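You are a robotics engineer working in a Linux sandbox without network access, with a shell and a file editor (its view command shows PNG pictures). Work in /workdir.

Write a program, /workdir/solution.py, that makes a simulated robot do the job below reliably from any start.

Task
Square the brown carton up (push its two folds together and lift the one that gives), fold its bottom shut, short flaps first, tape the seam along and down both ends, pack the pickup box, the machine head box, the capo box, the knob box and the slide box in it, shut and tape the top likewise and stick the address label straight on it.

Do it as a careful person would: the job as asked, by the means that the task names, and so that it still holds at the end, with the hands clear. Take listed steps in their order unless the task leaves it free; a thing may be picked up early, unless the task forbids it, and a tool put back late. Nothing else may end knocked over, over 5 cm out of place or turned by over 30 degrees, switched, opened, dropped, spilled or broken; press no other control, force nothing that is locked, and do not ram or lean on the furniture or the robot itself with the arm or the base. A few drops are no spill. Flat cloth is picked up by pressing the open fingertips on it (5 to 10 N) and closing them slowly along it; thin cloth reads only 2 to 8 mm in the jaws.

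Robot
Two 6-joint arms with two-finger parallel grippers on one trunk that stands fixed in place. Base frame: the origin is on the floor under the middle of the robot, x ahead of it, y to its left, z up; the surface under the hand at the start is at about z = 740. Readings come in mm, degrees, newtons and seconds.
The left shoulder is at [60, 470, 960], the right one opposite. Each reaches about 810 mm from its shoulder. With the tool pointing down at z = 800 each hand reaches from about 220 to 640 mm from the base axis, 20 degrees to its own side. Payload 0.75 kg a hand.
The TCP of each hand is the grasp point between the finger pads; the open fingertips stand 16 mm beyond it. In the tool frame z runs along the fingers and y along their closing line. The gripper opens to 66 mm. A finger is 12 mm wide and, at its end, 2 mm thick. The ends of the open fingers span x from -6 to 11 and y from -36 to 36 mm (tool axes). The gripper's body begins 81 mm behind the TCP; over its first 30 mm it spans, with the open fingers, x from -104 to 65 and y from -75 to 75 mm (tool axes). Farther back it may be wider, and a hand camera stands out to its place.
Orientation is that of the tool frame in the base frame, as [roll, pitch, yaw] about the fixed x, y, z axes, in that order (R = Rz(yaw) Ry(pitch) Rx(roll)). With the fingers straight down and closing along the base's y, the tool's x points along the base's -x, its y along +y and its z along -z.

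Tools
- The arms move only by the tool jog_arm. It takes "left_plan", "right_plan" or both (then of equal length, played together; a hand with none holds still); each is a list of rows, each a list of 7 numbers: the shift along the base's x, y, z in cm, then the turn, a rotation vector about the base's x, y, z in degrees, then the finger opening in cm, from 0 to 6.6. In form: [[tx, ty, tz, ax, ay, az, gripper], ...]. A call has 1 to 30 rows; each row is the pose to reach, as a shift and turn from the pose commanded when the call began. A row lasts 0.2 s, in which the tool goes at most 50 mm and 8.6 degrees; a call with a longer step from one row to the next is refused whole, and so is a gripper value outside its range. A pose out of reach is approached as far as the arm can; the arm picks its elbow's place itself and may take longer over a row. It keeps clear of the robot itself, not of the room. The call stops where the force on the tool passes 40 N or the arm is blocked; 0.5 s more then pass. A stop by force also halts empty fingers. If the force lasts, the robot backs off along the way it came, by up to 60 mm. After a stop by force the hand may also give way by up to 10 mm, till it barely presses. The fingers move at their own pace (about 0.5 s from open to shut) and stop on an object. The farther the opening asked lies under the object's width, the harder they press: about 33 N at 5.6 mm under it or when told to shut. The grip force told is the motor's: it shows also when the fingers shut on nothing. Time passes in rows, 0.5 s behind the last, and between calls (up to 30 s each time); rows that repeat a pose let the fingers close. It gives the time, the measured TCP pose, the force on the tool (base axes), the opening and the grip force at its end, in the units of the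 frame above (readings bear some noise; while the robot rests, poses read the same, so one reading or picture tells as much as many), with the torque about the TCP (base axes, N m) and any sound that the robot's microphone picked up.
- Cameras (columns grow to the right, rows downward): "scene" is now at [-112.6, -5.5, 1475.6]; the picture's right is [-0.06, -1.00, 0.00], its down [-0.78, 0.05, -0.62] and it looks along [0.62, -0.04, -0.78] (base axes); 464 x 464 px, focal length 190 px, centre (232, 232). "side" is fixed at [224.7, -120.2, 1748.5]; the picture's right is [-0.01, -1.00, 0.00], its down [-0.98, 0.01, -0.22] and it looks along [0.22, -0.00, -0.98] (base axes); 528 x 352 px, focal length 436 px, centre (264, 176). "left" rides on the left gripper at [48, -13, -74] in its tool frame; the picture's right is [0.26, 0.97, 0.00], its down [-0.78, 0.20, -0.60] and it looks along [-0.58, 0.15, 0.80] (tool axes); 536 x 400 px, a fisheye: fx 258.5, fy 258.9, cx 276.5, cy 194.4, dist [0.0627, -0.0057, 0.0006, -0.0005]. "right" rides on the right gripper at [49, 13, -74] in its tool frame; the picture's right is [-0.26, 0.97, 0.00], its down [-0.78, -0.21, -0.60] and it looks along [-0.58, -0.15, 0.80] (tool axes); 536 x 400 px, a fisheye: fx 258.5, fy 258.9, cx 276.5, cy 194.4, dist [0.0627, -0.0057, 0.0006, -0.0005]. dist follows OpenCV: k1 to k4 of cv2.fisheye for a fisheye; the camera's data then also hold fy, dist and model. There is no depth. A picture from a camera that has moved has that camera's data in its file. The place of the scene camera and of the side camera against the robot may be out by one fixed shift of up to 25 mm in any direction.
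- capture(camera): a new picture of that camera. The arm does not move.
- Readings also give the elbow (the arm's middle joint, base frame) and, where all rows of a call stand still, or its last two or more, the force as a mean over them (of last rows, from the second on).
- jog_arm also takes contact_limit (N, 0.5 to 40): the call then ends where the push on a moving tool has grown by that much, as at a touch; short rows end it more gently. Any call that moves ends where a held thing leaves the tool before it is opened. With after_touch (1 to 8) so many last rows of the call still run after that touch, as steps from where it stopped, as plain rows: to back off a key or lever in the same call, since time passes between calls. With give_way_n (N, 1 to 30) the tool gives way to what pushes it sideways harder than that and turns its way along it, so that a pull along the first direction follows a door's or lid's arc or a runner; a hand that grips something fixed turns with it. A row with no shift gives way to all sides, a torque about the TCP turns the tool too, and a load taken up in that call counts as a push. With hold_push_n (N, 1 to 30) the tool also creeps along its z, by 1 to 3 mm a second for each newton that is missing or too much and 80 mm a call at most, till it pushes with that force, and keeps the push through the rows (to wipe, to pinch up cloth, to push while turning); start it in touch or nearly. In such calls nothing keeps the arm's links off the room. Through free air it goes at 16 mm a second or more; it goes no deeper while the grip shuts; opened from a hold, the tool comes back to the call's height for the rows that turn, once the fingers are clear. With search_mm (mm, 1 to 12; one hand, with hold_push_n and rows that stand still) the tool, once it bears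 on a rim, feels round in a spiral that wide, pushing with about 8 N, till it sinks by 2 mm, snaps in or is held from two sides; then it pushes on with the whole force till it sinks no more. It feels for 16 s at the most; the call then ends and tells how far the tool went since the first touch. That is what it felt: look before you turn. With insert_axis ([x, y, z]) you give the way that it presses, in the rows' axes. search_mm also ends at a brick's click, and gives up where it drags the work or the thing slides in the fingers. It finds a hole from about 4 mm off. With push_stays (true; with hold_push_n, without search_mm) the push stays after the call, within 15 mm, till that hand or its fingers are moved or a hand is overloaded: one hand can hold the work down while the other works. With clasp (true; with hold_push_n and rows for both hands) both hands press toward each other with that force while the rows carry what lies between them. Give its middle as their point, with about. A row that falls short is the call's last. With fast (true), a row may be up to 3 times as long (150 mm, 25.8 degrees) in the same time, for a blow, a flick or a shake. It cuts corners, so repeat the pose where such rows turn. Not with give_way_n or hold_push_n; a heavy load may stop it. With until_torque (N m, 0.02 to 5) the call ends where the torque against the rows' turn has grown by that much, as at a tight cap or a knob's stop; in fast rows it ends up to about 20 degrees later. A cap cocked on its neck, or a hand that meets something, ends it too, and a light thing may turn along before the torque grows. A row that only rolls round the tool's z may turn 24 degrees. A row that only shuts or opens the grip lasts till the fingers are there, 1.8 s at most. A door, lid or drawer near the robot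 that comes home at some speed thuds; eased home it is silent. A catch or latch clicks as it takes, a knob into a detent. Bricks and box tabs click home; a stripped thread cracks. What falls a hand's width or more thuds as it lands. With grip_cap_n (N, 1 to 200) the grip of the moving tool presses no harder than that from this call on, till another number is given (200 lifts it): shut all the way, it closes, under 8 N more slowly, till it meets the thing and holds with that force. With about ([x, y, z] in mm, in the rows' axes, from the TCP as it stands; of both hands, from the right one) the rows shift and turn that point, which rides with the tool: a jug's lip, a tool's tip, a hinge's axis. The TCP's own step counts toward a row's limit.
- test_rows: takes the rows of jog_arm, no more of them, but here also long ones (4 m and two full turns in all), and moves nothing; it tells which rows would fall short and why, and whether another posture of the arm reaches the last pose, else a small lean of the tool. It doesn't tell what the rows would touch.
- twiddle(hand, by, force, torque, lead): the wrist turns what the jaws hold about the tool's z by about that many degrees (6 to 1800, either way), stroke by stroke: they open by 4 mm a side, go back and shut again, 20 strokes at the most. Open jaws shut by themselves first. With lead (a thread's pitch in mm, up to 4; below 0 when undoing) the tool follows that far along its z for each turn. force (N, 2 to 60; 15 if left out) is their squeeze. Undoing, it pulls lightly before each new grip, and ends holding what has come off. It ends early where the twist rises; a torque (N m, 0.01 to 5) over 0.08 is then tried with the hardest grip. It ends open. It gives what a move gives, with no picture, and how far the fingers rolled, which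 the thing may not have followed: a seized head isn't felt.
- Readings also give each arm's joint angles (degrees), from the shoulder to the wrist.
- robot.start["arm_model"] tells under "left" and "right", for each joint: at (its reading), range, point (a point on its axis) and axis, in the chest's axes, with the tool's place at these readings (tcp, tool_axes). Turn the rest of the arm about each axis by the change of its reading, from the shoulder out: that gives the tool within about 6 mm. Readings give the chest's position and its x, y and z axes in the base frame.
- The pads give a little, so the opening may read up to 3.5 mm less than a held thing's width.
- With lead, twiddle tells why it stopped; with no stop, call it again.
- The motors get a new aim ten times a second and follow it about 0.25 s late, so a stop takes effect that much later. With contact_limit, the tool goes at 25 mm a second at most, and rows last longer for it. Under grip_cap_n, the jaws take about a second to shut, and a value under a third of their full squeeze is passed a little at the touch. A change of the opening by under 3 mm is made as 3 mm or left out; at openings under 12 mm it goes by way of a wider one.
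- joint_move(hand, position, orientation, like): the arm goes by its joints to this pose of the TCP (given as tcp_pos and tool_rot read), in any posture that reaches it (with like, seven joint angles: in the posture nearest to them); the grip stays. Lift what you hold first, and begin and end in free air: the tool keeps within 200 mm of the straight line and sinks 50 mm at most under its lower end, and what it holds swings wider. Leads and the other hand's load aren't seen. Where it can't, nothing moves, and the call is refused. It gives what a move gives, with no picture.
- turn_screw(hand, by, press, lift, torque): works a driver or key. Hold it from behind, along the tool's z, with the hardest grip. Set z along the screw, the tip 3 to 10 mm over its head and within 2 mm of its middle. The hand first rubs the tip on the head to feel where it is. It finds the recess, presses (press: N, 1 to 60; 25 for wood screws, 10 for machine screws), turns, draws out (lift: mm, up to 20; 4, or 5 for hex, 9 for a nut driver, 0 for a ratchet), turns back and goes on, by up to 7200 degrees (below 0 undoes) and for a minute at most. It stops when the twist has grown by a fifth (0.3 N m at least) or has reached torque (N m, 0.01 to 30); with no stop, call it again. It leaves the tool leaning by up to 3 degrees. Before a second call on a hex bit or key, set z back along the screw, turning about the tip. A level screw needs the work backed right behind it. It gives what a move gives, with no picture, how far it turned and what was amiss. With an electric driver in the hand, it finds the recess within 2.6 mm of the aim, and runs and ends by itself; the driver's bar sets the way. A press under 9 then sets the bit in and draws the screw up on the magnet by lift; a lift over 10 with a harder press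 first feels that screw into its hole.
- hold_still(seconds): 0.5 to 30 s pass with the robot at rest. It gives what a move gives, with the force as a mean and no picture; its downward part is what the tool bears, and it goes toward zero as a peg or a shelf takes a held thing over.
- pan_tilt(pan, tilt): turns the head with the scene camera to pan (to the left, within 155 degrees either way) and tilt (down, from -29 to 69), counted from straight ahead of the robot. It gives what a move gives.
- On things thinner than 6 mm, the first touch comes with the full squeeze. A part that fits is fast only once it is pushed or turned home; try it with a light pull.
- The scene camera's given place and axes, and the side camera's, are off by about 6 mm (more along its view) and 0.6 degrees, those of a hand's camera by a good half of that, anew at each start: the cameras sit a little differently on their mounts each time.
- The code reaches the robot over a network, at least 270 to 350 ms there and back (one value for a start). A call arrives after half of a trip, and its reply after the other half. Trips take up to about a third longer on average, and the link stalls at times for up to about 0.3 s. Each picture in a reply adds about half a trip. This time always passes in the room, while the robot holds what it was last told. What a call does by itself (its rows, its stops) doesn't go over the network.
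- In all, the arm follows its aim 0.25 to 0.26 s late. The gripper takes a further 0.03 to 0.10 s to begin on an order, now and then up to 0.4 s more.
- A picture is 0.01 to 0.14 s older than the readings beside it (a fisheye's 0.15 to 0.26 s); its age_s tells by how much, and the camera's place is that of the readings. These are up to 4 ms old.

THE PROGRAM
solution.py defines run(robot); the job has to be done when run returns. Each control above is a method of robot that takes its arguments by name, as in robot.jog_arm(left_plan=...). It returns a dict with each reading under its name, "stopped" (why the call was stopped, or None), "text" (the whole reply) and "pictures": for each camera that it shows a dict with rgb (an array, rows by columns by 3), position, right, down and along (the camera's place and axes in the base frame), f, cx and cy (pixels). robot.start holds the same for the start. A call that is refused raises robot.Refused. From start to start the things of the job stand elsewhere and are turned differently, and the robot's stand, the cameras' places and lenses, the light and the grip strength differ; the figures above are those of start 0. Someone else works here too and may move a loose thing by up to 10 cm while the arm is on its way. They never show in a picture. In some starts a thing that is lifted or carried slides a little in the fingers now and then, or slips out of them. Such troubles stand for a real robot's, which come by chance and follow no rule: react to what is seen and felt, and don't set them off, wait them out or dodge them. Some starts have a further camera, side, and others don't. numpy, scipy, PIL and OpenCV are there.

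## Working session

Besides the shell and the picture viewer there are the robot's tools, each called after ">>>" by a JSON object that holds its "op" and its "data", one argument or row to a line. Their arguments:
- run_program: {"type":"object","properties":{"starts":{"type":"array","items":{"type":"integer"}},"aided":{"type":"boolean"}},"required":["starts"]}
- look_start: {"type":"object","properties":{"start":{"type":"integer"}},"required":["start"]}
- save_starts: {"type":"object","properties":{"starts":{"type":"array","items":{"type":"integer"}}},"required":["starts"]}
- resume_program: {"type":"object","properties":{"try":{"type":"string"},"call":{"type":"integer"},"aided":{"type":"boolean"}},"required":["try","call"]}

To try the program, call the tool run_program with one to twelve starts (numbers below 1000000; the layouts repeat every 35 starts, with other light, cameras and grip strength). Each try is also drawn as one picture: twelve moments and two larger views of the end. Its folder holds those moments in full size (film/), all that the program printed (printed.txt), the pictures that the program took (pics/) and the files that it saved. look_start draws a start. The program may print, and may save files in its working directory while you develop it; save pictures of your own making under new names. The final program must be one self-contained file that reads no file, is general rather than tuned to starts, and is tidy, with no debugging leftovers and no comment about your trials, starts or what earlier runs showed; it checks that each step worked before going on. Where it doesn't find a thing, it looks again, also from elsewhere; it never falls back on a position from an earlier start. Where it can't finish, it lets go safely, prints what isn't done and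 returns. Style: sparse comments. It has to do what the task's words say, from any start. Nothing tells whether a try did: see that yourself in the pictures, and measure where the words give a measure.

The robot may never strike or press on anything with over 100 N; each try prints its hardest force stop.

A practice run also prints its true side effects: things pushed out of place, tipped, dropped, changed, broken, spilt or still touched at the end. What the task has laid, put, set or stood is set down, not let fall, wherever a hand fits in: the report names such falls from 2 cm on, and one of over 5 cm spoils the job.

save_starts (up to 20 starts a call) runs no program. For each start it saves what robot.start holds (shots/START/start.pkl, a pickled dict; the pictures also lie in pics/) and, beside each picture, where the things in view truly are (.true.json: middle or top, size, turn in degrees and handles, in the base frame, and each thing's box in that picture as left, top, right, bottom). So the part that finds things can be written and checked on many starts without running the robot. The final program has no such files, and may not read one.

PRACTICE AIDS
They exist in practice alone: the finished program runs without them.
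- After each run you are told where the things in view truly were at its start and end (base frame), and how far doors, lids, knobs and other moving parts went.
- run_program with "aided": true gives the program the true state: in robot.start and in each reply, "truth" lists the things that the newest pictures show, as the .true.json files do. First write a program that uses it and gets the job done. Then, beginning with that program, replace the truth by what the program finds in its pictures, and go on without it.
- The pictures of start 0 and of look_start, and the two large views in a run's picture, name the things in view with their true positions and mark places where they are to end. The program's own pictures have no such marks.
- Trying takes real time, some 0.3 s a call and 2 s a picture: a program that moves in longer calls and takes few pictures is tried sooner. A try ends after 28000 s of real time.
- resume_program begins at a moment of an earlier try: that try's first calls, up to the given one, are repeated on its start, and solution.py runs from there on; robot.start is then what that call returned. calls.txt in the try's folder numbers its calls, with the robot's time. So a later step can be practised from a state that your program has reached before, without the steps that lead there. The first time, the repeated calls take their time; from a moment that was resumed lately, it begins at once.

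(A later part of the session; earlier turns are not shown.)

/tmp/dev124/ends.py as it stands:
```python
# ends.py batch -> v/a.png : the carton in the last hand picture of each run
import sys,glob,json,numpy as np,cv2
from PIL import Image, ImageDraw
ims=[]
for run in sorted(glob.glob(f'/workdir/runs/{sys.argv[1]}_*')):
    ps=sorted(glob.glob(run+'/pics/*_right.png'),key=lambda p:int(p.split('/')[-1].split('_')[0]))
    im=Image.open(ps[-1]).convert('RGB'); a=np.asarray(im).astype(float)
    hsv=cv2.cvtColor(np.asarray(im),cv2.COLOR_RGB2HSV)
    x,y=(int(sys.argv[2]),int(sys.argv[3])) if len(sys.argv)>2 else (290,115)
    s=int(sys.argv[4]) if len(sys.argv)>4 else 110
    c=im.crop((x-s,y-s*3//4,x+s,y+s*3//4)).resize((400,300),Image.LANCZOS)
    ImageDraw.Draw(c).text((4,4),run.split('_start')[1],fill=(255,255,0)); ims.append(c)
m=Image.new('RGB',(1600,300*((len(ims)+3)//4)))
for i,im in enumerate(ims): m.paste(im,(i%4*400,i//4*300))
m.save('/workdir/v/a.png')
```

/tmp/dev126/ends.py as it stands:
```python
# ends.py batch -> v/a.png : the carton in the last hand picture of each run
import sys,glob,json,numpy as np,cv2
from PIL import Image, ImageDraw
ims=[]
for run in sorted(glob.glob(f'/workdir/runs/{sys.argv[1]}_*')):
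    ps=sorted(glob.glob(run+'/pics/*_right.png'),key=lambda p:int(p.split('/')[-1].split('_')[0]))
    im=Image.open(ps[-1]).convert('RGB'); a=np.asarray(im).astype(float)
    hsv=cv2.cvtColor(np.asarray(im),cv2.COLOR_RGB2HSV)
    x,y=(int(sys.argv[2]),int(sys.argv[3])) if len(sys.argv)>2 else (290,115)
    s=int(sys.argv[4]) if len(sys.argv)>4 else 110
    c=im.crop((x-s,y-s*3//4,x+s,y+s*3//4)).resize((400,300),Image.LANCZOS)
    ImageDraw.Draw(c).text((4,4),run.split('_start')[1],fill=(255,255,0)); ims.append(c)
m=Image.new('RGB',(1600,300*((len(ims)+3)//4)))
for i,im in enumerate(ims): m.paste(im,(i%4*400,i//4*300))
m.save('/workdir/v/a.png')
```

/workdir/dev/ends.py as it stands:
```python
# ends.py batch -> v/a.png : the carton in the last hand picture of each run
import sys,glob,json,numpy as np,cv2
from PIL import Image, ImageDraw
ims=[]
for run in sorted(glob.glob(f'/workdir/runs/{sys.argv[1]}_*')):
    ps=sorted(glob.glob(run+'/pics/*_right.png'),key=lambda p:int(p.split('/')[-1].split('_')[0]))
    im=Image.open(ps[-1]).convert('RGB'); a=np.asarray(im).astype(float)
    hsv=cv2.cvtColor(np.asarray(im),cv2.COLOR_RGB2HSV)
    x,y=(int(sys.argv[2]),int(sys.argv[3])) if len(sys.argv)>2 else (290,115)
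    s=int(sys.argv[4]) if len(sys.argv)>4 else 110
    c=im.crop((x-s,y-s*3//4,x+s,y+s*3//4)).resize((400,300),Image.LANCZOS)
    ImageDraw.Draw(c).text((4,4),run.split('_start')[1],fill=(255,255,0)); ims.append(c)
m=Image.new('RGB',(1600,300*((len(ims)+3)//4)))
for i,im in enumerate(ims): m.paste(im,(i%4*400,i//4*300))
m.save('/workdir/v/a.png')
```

>>> {"op": "run_program", "data": {
  "starts": [283,285,288,290,294,298]
}}

```text
start 283: the program ran to its end; ended at 2002 s after 1074 calls; force stops 0; side effects: none; picture: runs/128_start283/film.png
truly, at the start (base frame, mm): pickup box middle [332.0, 25.0, 759.0], turned -36.0 degrees; brown carton inside top [384.0, -295.0, 823.0], turned -90.0 degrees; machine head box middle [425.0, 101.0, 756.0], turned 89.0 degrees; capo box middle [350.0, -109.0, 753.0], turned -120.0 degrees; knob box middle [346.0, 160.0, 754.0], turned 94.0 degrees; slide box middle [463.0, -110.0, 756.0], turned 166.0 degrees; address label middle [527.0, 24.0, 815.0], turned -93.0 degrees; brown carton left bottom flap middle [340.0, -256.0, 748.0], turned to 0.0 degrees (shut 90.0, open 0.0); label feeder middle [553.0, 22.0, 777.0], turned -93.0 degrees; brown carton front bottom flap middle [337.0, -296.0, 742.0], turned to 0.0 degrees (shut 90.0, open 0.0); brown carton left wall middle [428.0, -255.0, 748.0], turned to 2.0 degrees (shut 90.0, open 0.0); brown carton back bottom flap middle [338.0, -456.0, 751.0], turned to 0.0 degrees (shut 90.0, open 0.0); brown carton left top flap middle [515.0, -254.0, 748.0], turned to 0.0 degrees (shut 90.0, open 0.0); brown carton front top flap middle [519.0, -294.0, 742.0], turned to 0.0 degrees (shut 90.0, open 0.0); brown carton back wall middle [429.0, -455.0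, 751.0], turned to 178.0 degrees (shut 90.0, open 0.0); brown carton back top flap middle [521.0, -454.0, 751.0], turned to 0.0 degrees (shut 90.0, open 0.0)
truly, at the end (base frame, mm): brown carton middle [443.0, -131.0, 792.0], turned -55.0 degrees; address label middle [345.0, -206.0, 845.0], turned -143.0 degrees; brown carton left top flap middle [332.0, -114.0, 839.0], turned to 89.9 degrees (shut 90.0, open 0.0); brown carton right top flap middle [424.0, -248.0, 839.0], turned to 89.9 degrees (shut 90.0, open 0.0); brown carton left wall middle [307.0, -82.0, 792.0], turned to 87.6 degrees (shut 90.0, open 0.0); brown carton back top flap middle [347.0, -208.0, 843.0], turned to 90.2 degrees (shut 90.0, open 0.0); brown carton right wall middle [449.0, -280.0, 792.0], turned to 87.6 degrees (shut 90.0, open 0.0); label feeder middle [553.0, 22.0, 777.0], turned -93.0 degrees; brown carton front top flap middle [410.0, -155.0, 843.0], turned to 90.1 degrees (shut 90.0, open 0.0); brown carton back wall middle [314.0, -231.0, 792.0], turned to 92.4 degrees (shut 90.0, open 0.0); red tape gun middle [530.0, -682.0, 769.0], turned 26.0 degrees
truly, parts that move: brown carton left bottom flap turns from 90 (shut) to 0 (open) degrees: 0 at the start, 0 to 94.2 on the way, 89.7 at the end; brown carton front bottom flap turns from 90 (shut) to 0 (open) degrees: 0 at the start, -2.9 to 90.4 on the way, 90 at the end; brown carton left wall turns from 90 (shut) to 0 (open) degrees: 2 at the start, 2 to 91 on the way, 87.6 at the end; brown carton back bottom flap turns from 90 (shut) to 0 (open) degrees: 0 at the start, -2.6 to 90.3 on the way, 90 at the end; brown carton left top flap turns from 90 (shut) to 0 (open) degrees: 0 at the start, 0 to 93.1 on the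 way, 89.9 at the end; brown carton front top flap turns from 90 (shut) to 0 (open) degrees: 0 at the start, -44.6 to 90.3 on the way, 90.1 at the end; brown carton back wall turns from 90 (shut) to 0 (open) degrees: 178 at the start, 89 to 178 on the way, 92.4 at the end; brown carton back top flap turns from 90 (shut) to 0 (open) degrees: 0 at the start, -36.8 to 90.5 on the way, 90.2 at the end
The carton is packed, taped and labelled.

start 285: the program ran to its end; ended at 1996 s after 1181 calls; force stops 0; side effects: none; picture: runs/128_start285/film.png
truly, at the start (base frame, mm): brown carton middle [460.0, -280.0, 742.0], turned -90.0 degrees; pickup box middle [329.0, 28.0, 759.0], turned -58.0 degrees; brown carton inside top [415.0, -280.0, 823.0], turned -90.0 degrees; machine head box middle [469.0, 115.0, 756.0], turned -24.0 degrees; capo box middle [329.0, -99.0, 753.0], turned -145.0 degrees; knob box middle [475.0, -88.0, 754.0], turned 3.0 degrees; slide box middle [638.0, -185.0, 756.0], turned 67.0 degrees; address label middle [570.0, 20.0, 815.0], turned -90.0 degrees; brown carton left bottom flap middle [373.0, -240.0, 748.0], turned to 0.0 degrees (shut 90.0, open 0.0); brown carton front bottom flap middle [369.0, -280.0, 742.0], turned to 0.0 degrees (shut 90.0, open 0.0); brown carton left wall middle [460.0, -240.0, 748.0], turned to 2.0 degrees (shut 90.0, open 0.0); brown carton back bottom flap middle [369.0, -440.0, 751.0], turned to 0.0 degrees (shut 90.0, open 0.0); brown carton back wall middle [460.0, -440.0, 751.0], turned to 178.0 degrees (shut 90.0, open 0.0); brown carton left top flap middle [547.0, -240.0, 748.0], turned to 0.0 degrees (shut 90.0, open 0.0); brown carton front top flap middle [551.0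, -280.0, 742.0], turned to 0.0 degrees (shut 90.0, open 0.0); brown carton back top flap middle [551.0, -440.0, 751.0], turned to 0.0 degrees (shut 90.0, open 0.0)
truly, at the end (base frame, mm): brown carton middle [443.0, -136.0, 792.0], turned -53.0 degrees; address label middle [346.0, -216.0, 845.0], turned -141.0 degrees; brown carton right top flap middle [427.0, -254.0, 839.0], turned to 89.9 degrees (shut 90.0, open 0.0); brown carton back top flap middle [348.0, -215.0, 843.0], turned to 90.2 degrees (shut 90.0, open 0.0); brown carton left top flap middle [332.0, -122.0, 839.0], turned to 89.9 degrees (shut 90.0, open 0.0); brown carton right wall middle [452.0, -285.0, 792.0], turned to 87.6 degrees (shut 90.0, open 0.0); brown carton left wall middle [306.0, -90.0, 792.0], turned to 87.6 degrees (shut 90.0, open 0.0); brown carton back wall middle [316.0, -240.0, 792.0], turned to 92.4 degrees (shut 90.0, open 0.0); brown carton front top flap middle [410.0, -161.0, 843.0], turned to 90.1 degrees (shut 90.0, open 0.0); label feeder middle [596.0, 20.0, 777.0], turned -90.0 degrees; red tape gun middle [507.0, -705.0, 769.0], turned 10.0 degrees
truly, parts that move: brown carton left bottom flap turns from 90 (shut) to 0 (open) degrees: 0 at the start, 0 to 93.1 on the way, 89.7 at the end; brown carton front bottom flap turns from 90 (shut) to 0 (open) degrees: 0 at the start, -3.2 to 90.4 on the way, 90 at the end; brown carton left wall turns from 90 (shut) to 0 (open) degrees: 2 at the start, 2 to 91.2 on the way, 87.6 at the end; brown carton back bottom flap turns from 90 (shut) to 0 (open) degrees: 0 at the start, -1.7 to 90.3 on the way, 90 at the end; brown carton back wall turns from 90 (shut) to 0 (open) degrees: 178 at the start, 88.8 to 178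 on the way, 92.4 at the end; brown carton left top flap turns from 90 (shut) to 0 (open) degrees: 0 at the start, 0 to 90 on the way, 89.9 at the end; brown carton front top flap turns from 90 (shut) to 0 (open) degrees: 0 at the start, -42 to 90.3 on the way, 90.1 at the end; brown carton back top flap turns from 90 (shut) to 0 (open) degrees: 0 at the start, -35 to 90.3 on the way, 90.2 at the end
trying again: stopped in row 5 (left hand): the held thing left the tool; the commanded pose is now the measured one
trying again: the pickup box has slipped out
trying again: stopped in row 22 (right hand): the held thing left the tool; the commanded pose is now the measured one
trying again: stopped in row 5 (right hand): the held thing left the tool; the commanded pose is now the measured one
trying again: the pickup box has slipped out
The carton is packed, taped and labelled.

start 288: the program ran to its end; ended at 1936 s after 1113 calls; force stops 0; side effects: none; picture: runs/128_start288/film.png
truly, at the start (base frame, mm): brown carton middle [431.0, -95.0, 742.0], turned -79.0 degrees; pickup box middle [341.0, 294.0, 759.0], turned -59.0 degrees; brown carton inside top [388.0, -104.0, 823.0], turned -79.0 degrees; machine head box middle [438.0, 252.0, 756.0], turned -81.0 degrees; capo box middle [321.0, 92.0, 753.0], turned 88.0 degrees; knob box middle [442.0, 117.0, 754.0], turned 174.0 degrees; slide box middle [591.0, 120.0, 756.0], turned 82.0 degrees; address label middle [547.0, 245.0, 815.0], turned -81.0 degrees; brown carton left bottom flap middle [338.0, -73.0, 748.0], turned to 0.0 degrees (shut 90.0, open 0.0); brown carton front bottom flap middle [342.0, -113.0, 742.0], turned to 0.0 degrees (shut 90.0, open 0.0); brown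 carton left wall middle [423.0, -56.0, 748.0], turned to 2.0 degrees (shut 90.0, open 0.0); brown carton left top flap middle [509.0, -39.0, 748.0], turned to 0.0 degrees (shut 90.0, open 0.0); brown carton back bottom flap middle [374.0, -270.0, 751.0], turned to 0.0 degrees (shut 90.0, open 0.0); brown carton front top flap middle [521.0, -77.0, 742.0], turned to 0.0 degrees (shut 90.0, open 0.0); brown carton back wall middle [463.0, -252.0, 751.0], turned to 178.0 degrees (shut 90.0, open 0.0); label feeder middle [573.0, 249.0, 777.0], turned -81.0 degrees
truly, at the end (base frame, mm): brown carton middle [436.0, -133.0, 792.0], turned -54.0 degrees; address label middle [344.0, -211.0, 845.0], turned -143.0 degrees; brown carton right top flap middle [419.0, -250.0, 839.0], turned to 89.9 degrees (shut 90.0, open 0.0); brown carton left top flap middle [326.0, -117.0, 839.0], turned to 89.9 degrees (shut 90.0, open 0.0); brown carton left wall middle [300.0, -85.0, 792.0], turned to 87.6 degrees (shut 90.0, open 0.0); brown carton back top flap middle [341.0, -210.0, 843.0], turned to 90.2 degrees (shut 90.0, open 0.0); brown carton right wall middle [444.0, -282.0, 792.0], turned to 87.6 degrees (shut 90.0, open 0.0); label feeder middle [575.0, 248.0, 777.0], turned -81.0 degrees; brown carton front top flap middle [404.0, -157.0, 843.0], turned to 90.1 degrees (shut 90.0, open 0.0); brown carton back wall middle [308.0, -234.0, 792.0], turned to 92.4 degrees (shut 90.0, open 0.0); red tape gun middle [563.0, -471.0, 769.0], turned 8.0 degrees
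truly, parts that move: brown carton left bottom flap turns from 90 (shut) to 0 (open) degrees: 0 at the start, 0 to 99.8 on the way, 89.7 at the end; brown carton front bottom flap turns from 90 (shut) to 0 (open) degrees: 0 at the start, -3.8 to 90.3 on the way, 90 at the end; brown carton left wall turns from 90 (shut) to 0 (open) degrees: 2 at the start, 2 to 92.3 on the way, 87.6 at the end; brown carton left top flap turns from 90 (shut) to 0 (open) degrees: 0 at the start, 0 to 93.2 on the way, 89.9 at the end; brown carton back bottom flap turns from 90 (shut) to 0 (open) degrees: 0 at the start, -4.6 to 90.3 on the way, 90 at the end; brown carton front top flap turns from 90 (shut) to 0 (open) degrees: 0 at the start, -40.9 to 90.3 on the way, 90.1 at the end; brown carton back wall turns from 90 (shut) to 0 (open) degrees: 178 at the start, 87.7 to 178 on the way, 92.4 at the end; brown carton right bottom flap turns from 90 (shut) to 0 (open) degrees: -0 at the start, -0 to 90 on the way, 89.7 at the end
trying again: stopped in row 5 (left hand): the held thing left the tool; the commanded pose is now the measured one
trying again: the pickup box has slipped out
The carton is packed, taped and labelled.

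start 290: the program ran to its end; ended at 1894 s after 1089 calls; force stops 0; side effects: none; picture: runs/128_start290/film.png
truly, at the start (base frame, mm): brown carton middle [444.0, -293.0, 742.0], turned -87.0 degrees; pickup box middle [386.0, 151.0, 759.0], turned 47.0 degrees; brown carton inside top [400.0, -295.0, 823.0], turned -87.0 degrees; machine head box middle [495.0, 45.0, 756.0], turned -107.0 degrees; capo box middle [331.0, 5.0, 753.0], turned 132.0 degrees; knob box middle [433.0, -111.0, 754.0], turned 15.0 degrees; slide box middle [642.0, -175.0, 756.0], turned 131.0 degrees; address label middle [597.0, 43.0, 815.0], turned -101.0 degrees; brown carton back bottom flap middle [362.0, -458.0, 751.0], turned to 0.0 degrees (shut 90.0, open 0.0); brown carton back wall middle [453.0, -453.0, 751.0], turned to 178.0 degrees (shut 90.0, open 0.0); brown carton front bottom flap middle [353.0, -298.0, 742.0], turned to 0.0 degrees (shut 90.0, open 0.0); brown carton left bottom flap middle [355.0, -258.0, 748.0], turned to 0.0 degrees (shut 90.0, open 0.0); brown carton left wall middle [442.0, -253.0, 748.0], turned to 2.0 degrees (shut 90.0, open 0.0); brown carton back top flap middle [545.0, -447.0, 751.0], turned to 0.0 degrees (shut 90.0, open 0.0); brown carton front top flap middle [536.0, -288.0, 742.0], turned to 0.0 degrees (shut 90.0, open 0.0); brown carton left top flap middle [529.0, -248.0, 748.0], turned to 0.0 degrees (shut 90.0, open 0.0)
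truly, at the end (base frame, mm): brown carton middle [444.0, -138.0, 792.0], turned -53.0 degrees; address label middle [349.0, -218.0, 845.0], turned -143.0 degrees; brown carton right top flap middle [427.0, -256.0, 839.0], turned to 89.9 degrees (shut 90.0, open 0.0); brown carton left top flap middle [333.0, -124.0, 839.0], turned to 89.9 degrees (shut 90.0, open 0.0); brown carton back top flap middle [349.0, -217.0, 843.0], turned to 90.2 degrees (shut 90.0, open 0.0); brown carton left wall middle [307.0, -92.0, 792.0], turned to 87.6 degrees (shut 90.0, open 0.0); brown carton right wall middle [452.0, -288.0, 792.0], turned to 87.6 degrees (shut 90.0, open 0.0); brown carton back wall middle [316.0, -241.0, 792.0], turned to 92.4 degrees (shut 90.0, open 0.0); brown carton front top flap middle [411.0, -163.0, 843.0], turned to 90.1 degrees (shut 90.0, open 0.0); label feeder middle [622.0, 38.0, 777.0], turned -101.0 degrees
truly, parts that move: brown carton back bottom flap turns from 90 (shut) to 0 (open) degrees: 0 at the start, -2 to 90.3 on the way, 90 at the end; brown carton back wall turns from 90 (shut) to 0 (open) degrees: 178 at the start, 88.7 to 178 on the way, 92.4 at the end; brown carton front bottom flap turns from 90 (shut) to 0 (open) degrees: 0 at the start, -3.2 to 90.3 on the way, 90 at the end; brown carton left bottom flap turns from 90 (shut) to 0 (open) degrees: 0 at the start, 0 to 94.7 on the way, 89.7 at the end; brown carton left wall turns from 90 (shut) to 0 (open) degrees: 2 at the start, 2 to 91.3 on the way, 87.6 at the end; brown carton back top flap turns from 90 (shut) to 0 (open) degrees: 0 at the start, -36.3 to 90.4 on the way, 90.2 at the end; brown carton front top flap turns from 90 (shut) to 0 (open) degrees: 0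 at the start, -40.6 to 90.3 on the way, 90.1 at the end; brown carton left top flap turns from 90 (shut) to 0 (open) degrees: 0 at the start, 0 to 93.4 on the way, 89.9 at the end
The carton is packed, taped and labelled.

start 294: the program ran to its end; ended at 2234 s after 1181 calls; force stops 0; side effects: none; picture: runs/128_start294/film.png
truly, at the start (base frame, mm): brown carton middle [454.0, -138.0, 742.0], turned -90.0 degrees; pickup box middle [292.0, 195.0, 759.0], turned -88.0 degrees; brown carton inside top [410.0, -138.0, 823.0], turned -90.0 degrees; machine head box middle [388.0, 191.0, 756.0], turned -101.0 degrees; capo box middle [311.0, 38.0, 753.0], turned -94.0 degrees; knob box middle [451.0, 69.0, 754.0], turned -12.0 degrees; slide box middle [616.0, 55.0, 756.0], turned 135.0 degrees; address label middle [557.0, 184.0, 815.0], turned -100.0 degrees; brown carton left bottom flap middle [367.0, -98.0, 748.0], turned to 0.0 degrees (shut 90.0, open 0.0); brown carton front bottom flap middle [363.0, -138.0, 742.0], turned to 0.0 degrees (shut 90.0, open 0.0); brown carton left wall middle [454.0, -98.0, 748.0], turned to 2.0 degrees (shut 90.0, open 0.0); brown carton back bottom flap middle [363.0, -298.0, 751.0], turned to 0.0 degrees (shut 90.0, open 0.0); brown carton back wall middle [454.0, -298.0, 751.0], turned to 178.0 degrees (shut 90.0, open 0.0); brown carton left top flap middle [542.0, -98.0, 748.0], turned to 0.0 degrees (shut 90.0, open 0.0); brown carton front top flap middle [546.0, -138.0, 742.0], turned to 0.0 degrees (shut 90.0, open 0.0); label feeder middle [583.0, 179.0, 777.0], turned -100.0 degrees
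truly, at the end (base frame, mm): brown carton middle [439.0, -126.0, 792.0], turned -55.0 degrees; address label middle [343.0, -199.0, 845.0], turned -144.0 degrees; brown carton left top flap middle [328.0, -109.0, 839.0], turned to 90.0 degrees (shut 90.0, open 0.0); brown carton right top flap middle [419.0, -244.0, 839.0], turned to 90.0 degrees (shut 90.0, open 0.0); red tape gun middle [471.0, -504.0, 769.0], turned 34.0 degrees; brown carton left wall middle [303.0, -77.0, 792.0], turned to 87.6 degrees (shut 90.0, open 0.0); brown carton back top flap middle [342.0, -203.0, 843.0], turned to 90.3 degrees (shut 90.0, open 0.0); label feeder middle [583.0, 179.0, 777.0], turned -100.0 degrees; brown carton right wall middle [444.0, -276.0, 792.0], turned to 87.6 degrees (shut 90.0, open 0.0); brown carton front top flap middle [406.0, -150.0, 843.0], turned to 90.1 degrees (shut 90.0, open 0.0); brown carton back wall middle [309.0, -226.0, 792.0], turned to 92.4 degrees (shut 90.0, open 0.0)
truly, parts that move: brown carton left bottom flap turns from 90 (shut) to 0 (open) degrees: 0 at the start, -0.1 to 91.5 on the way, 89.7 at the end; brown carton front bottom flap turns from 90 (shut) to 0 (open) degrees: 0 at the start, -3.1 to 90.3 on the way, 90 at the end; brown carton left wall turns from 90 (shut) to 0 (open) degrees: 2 at the start, 2 to 91.5 on the way, 87.6 at the end; brown carton back bottom flap turns from 90 (shut) to 0 (open) degrees: 0 at the start, -1.7 to 90.3 on the way, 90 at the end; brown carton back wall turns from 90 (shut) to 0 (open) degrees: 178 at the start, 88.5 to 178 on the way, 92.4 at the end; brown carton left top flap turns from 90 (shut) to 0 (open) degrees: 0 at the start, 0 to 91.1 on the way, 90 at the end; brown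 carton front top flap turns from 90 (shut) to 0 (open) degrees: 0 at the start, -42.5 to 90.3 on the way, 90.1 at the end; brown carton back top flap turns from 90 (shut) to 0 (open) degrees: 0 at the start, -39.7 to 90.4 on the way, 90.3 at the end
trying again: stopped in row 26 (right hand): the held thing left the tool; the commanded pose is now the measured one
The carton is packed, taped and labelled.

start 298: the program ran to its end; ended at 2553 s after 1380 calls; force stops 0; side effects: none; picture: runs/128_start298/film.png
truly, at the start (base frame, mm): brown carton middle [480.0, -218.0, 742.0], turned -96.0 degrees; pickup box middle [343.0, 64.0, 759.0], turned 93.0 degrees; brown carton inside top [435.0, -213.0, 823.0], turned -96.0 degrees; machine head box middle [443.0, 165.0, 756.0], turned 88.0 degrees; capo box middle [568.0, -8.0, 753.0], turned -5.0 degrees; knob box middle [441.0, -38.0, 754.0], turned 31.0 degrees; slide box middle [298.0, -227.0, 756.0], turned -113.0 degrees; address label middle [523.0, 93.0, 815.0], turned -88.0 degrees; brown carton front bottom flap middle [389.0, -208.0, 742.0], turned to 0.0 degrees (shut 90.0, open 0.0); brown carton left bottom flap middle [397.0, -168.0, 748.0], turned to 0.0 degrees (shut 90.0, open 0.0); brown carton back bottom flap middle [371.0, -367.0, 751.0], turned to 0.0 degrees (shut 90.0, open 0.0); brown carton left wall middle [484.0, -178.0, 748.0], turned to 2.0 degrees (shut 90.0, open 0.0); brown carton back wall middle [462.0, -377.0, 751.0], turned to 178.0 degrees (shut 90.0, open 0.0); brown carton front top flap middle [571.0, -228.0, 742.0], turned to 0.0 degrees (shut 90.0, open 0.0); brown carton left top flap middle [571.0, -188.0, 748.0], turned to 0.0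 degrees (shut 90.0, open 0.0); label feeder middle [549.0, 93.0, 777.0], turned -88.0 degrees
truly, at the end (base frame, mm): brown carton middle [454.0, -124.0, 792.0], turned -53.0 degrees; address label middle [357.0, -201.0, 845.0], turned -143.0 degrees; brown carton left top flap middle [344.0, -109.0, 839.0], turned to 89.9 degrees (shut 90.0, open 0.0); label feeder middle [549.0, 93.0, 777.0], turned -88.0 degrees; brown carton left wall middle [318.0, -78.0, 792.0], turned to 87.6 degrees (shut 90.0, open 0.0); brown carton right top flap middle [438.0, -241.0, 839.0], turned to 89.9 degrees (shut 90.0, open 0.0); brown carton back top flap middle [360.0, -203.0, 843.0], turned to 90.2 degrees (shut 90.0, open 0.0); brown carton front top flap middle [422.0, -148.0, 843.0], turned to 90.1 degrees (shut 90.0, open 0.0); brown carton right wall middle [464.0, -273.0, 792.0], turned to 87.6 degrees (shut 90.0, open 0.0); brown carton back wall middle [327.0, -227.0, 792.0], turned to 92.4 degrees (shut 90.0, open 0.0); red tape gun middle [461.0, -700.0, 769.0], turned -2.0 degrees
truly, parts that move: brown carton front bottom flap turns from 90 (shut) to 0 (open) degrees: 0 at the start, -3.4 to 90.3 on the way, 90 at the end; brown carton left bottom flap turns from 90 (shut) to 0 (open) degrees: 0 at the start, 0 to 103.7 on the way, 89.7 at the end; brown carton back bottom flap turns from 90 (shut) to 0 (open) degrees: 0 at the start, -2.5 to 90.3 on the way, 90 at the end; brown carton left wall turns from 90 (shut) to 0 (open) degrees: 2 at the start, 2 to 90.9 on the way, 87.6 at the end; brown carton back wall turns from 90 (shut) to 0 (open) degrees: 178 at the start, 89.1 to 178 on the way, 92.4 at the end; brown carton front top flap turns from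 90 (shut) to 0 (open) degrees: 0 at the start, -40.6 to 90.3 on the way, 90.1 at the end; brown carton left top flap turns from 90 (shut) to 0 (open) degrees: 0 at the start, 0 to 93.3 on the way, 89.9 at the end; brown carton back top flap turns from 90 (shut) to 0 (open) degrees: 0 at the start, -37.7 to 90.5 on the way, 90.2 at the end
trying again: the right arm can't work at [ 403. -453.  837.]
trying again: a long flap isn't down
trying again: a long flap isn't down
The carton is packed, taped and labelled.
```

```bash
cd /workdir; cmp solution.py /tmp/final127.py; cp v/a.png v/e127.png; python3 dev/ends.py 128; cp v/a.png v/e128.png
```

```text
(no output)
```

View /workdir/v/e127.png

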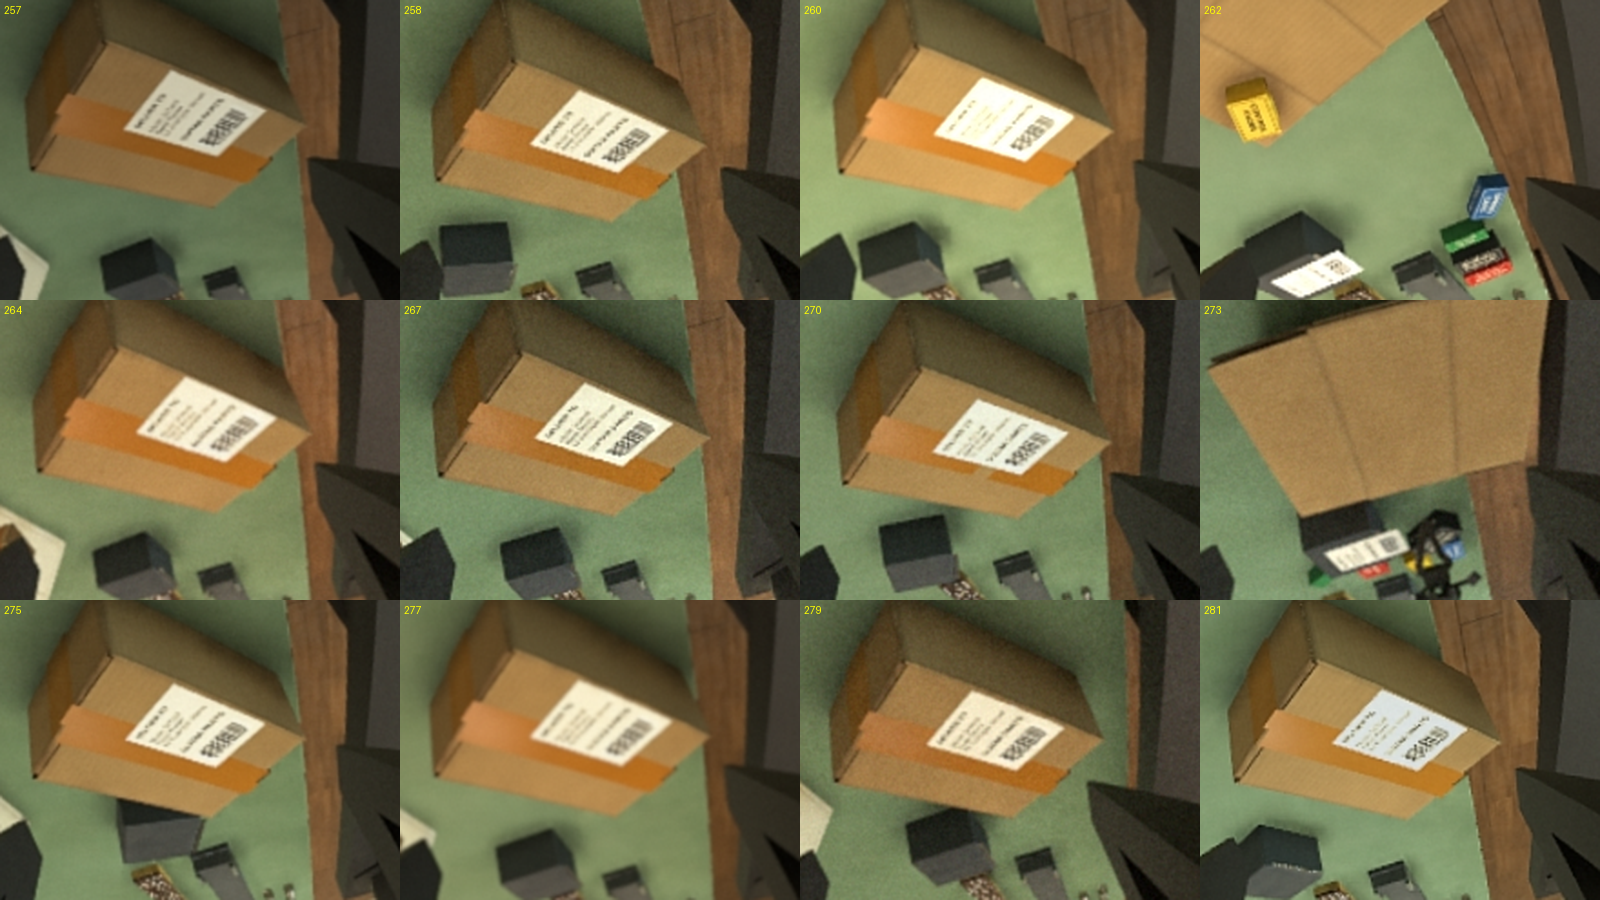

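View /workdir/v/e128.png

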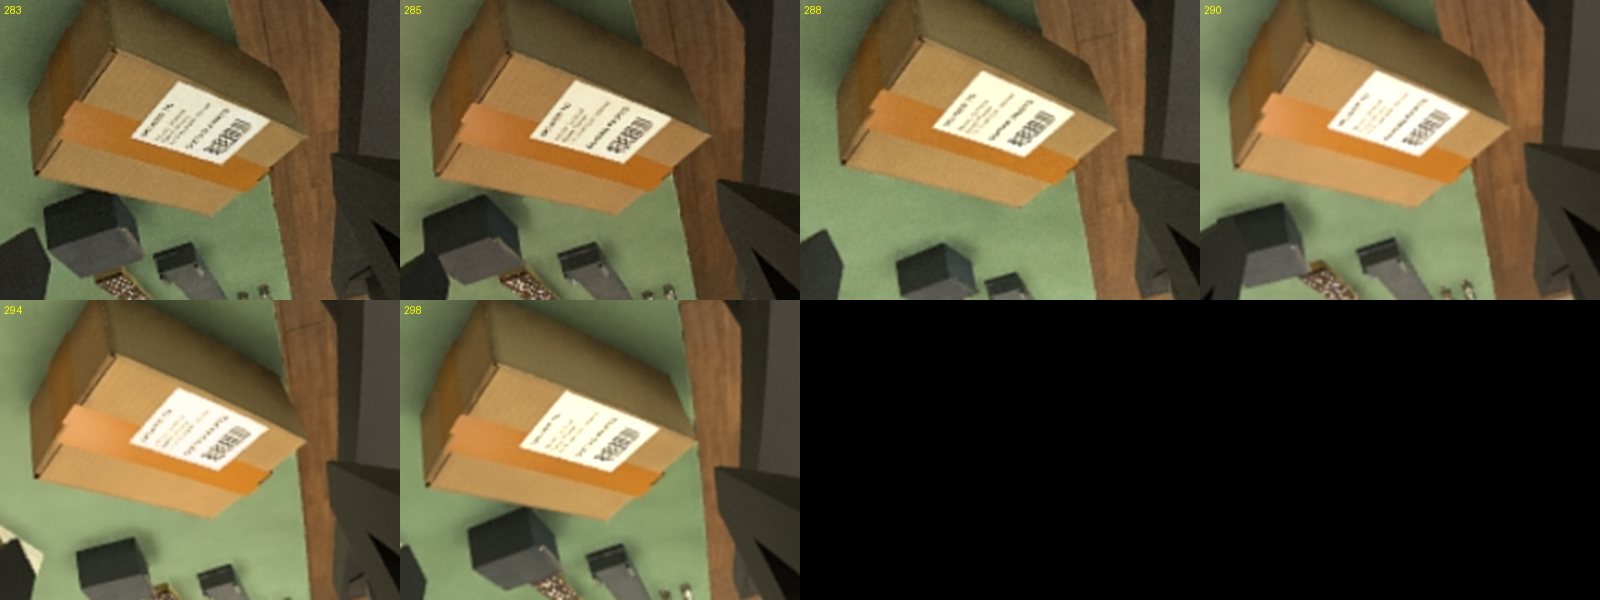

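View /workdir/runs/127_start262/film.png

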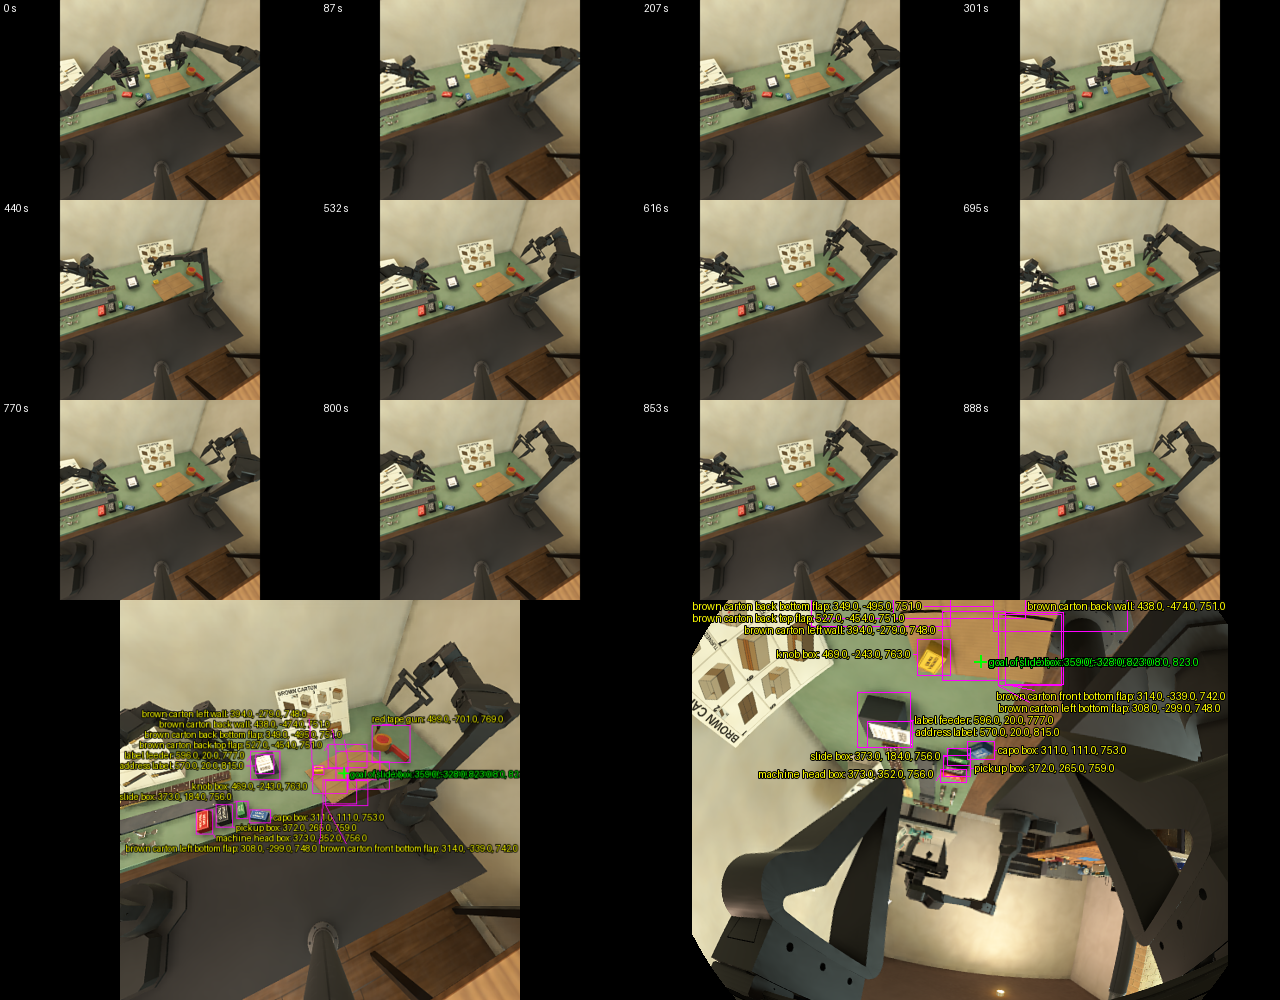

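View /workdir/runs/127_start273/film.png

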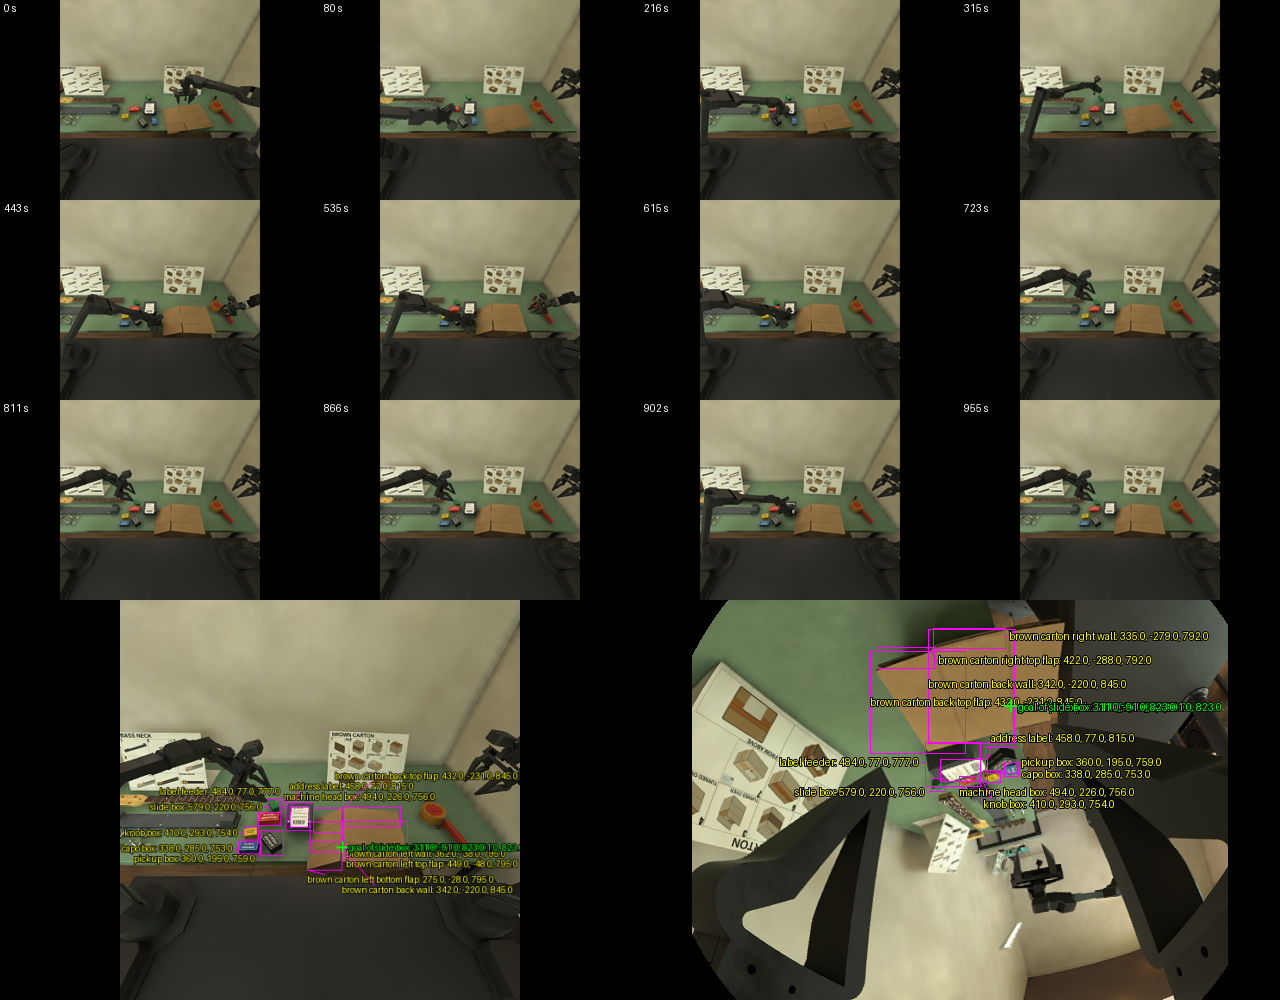

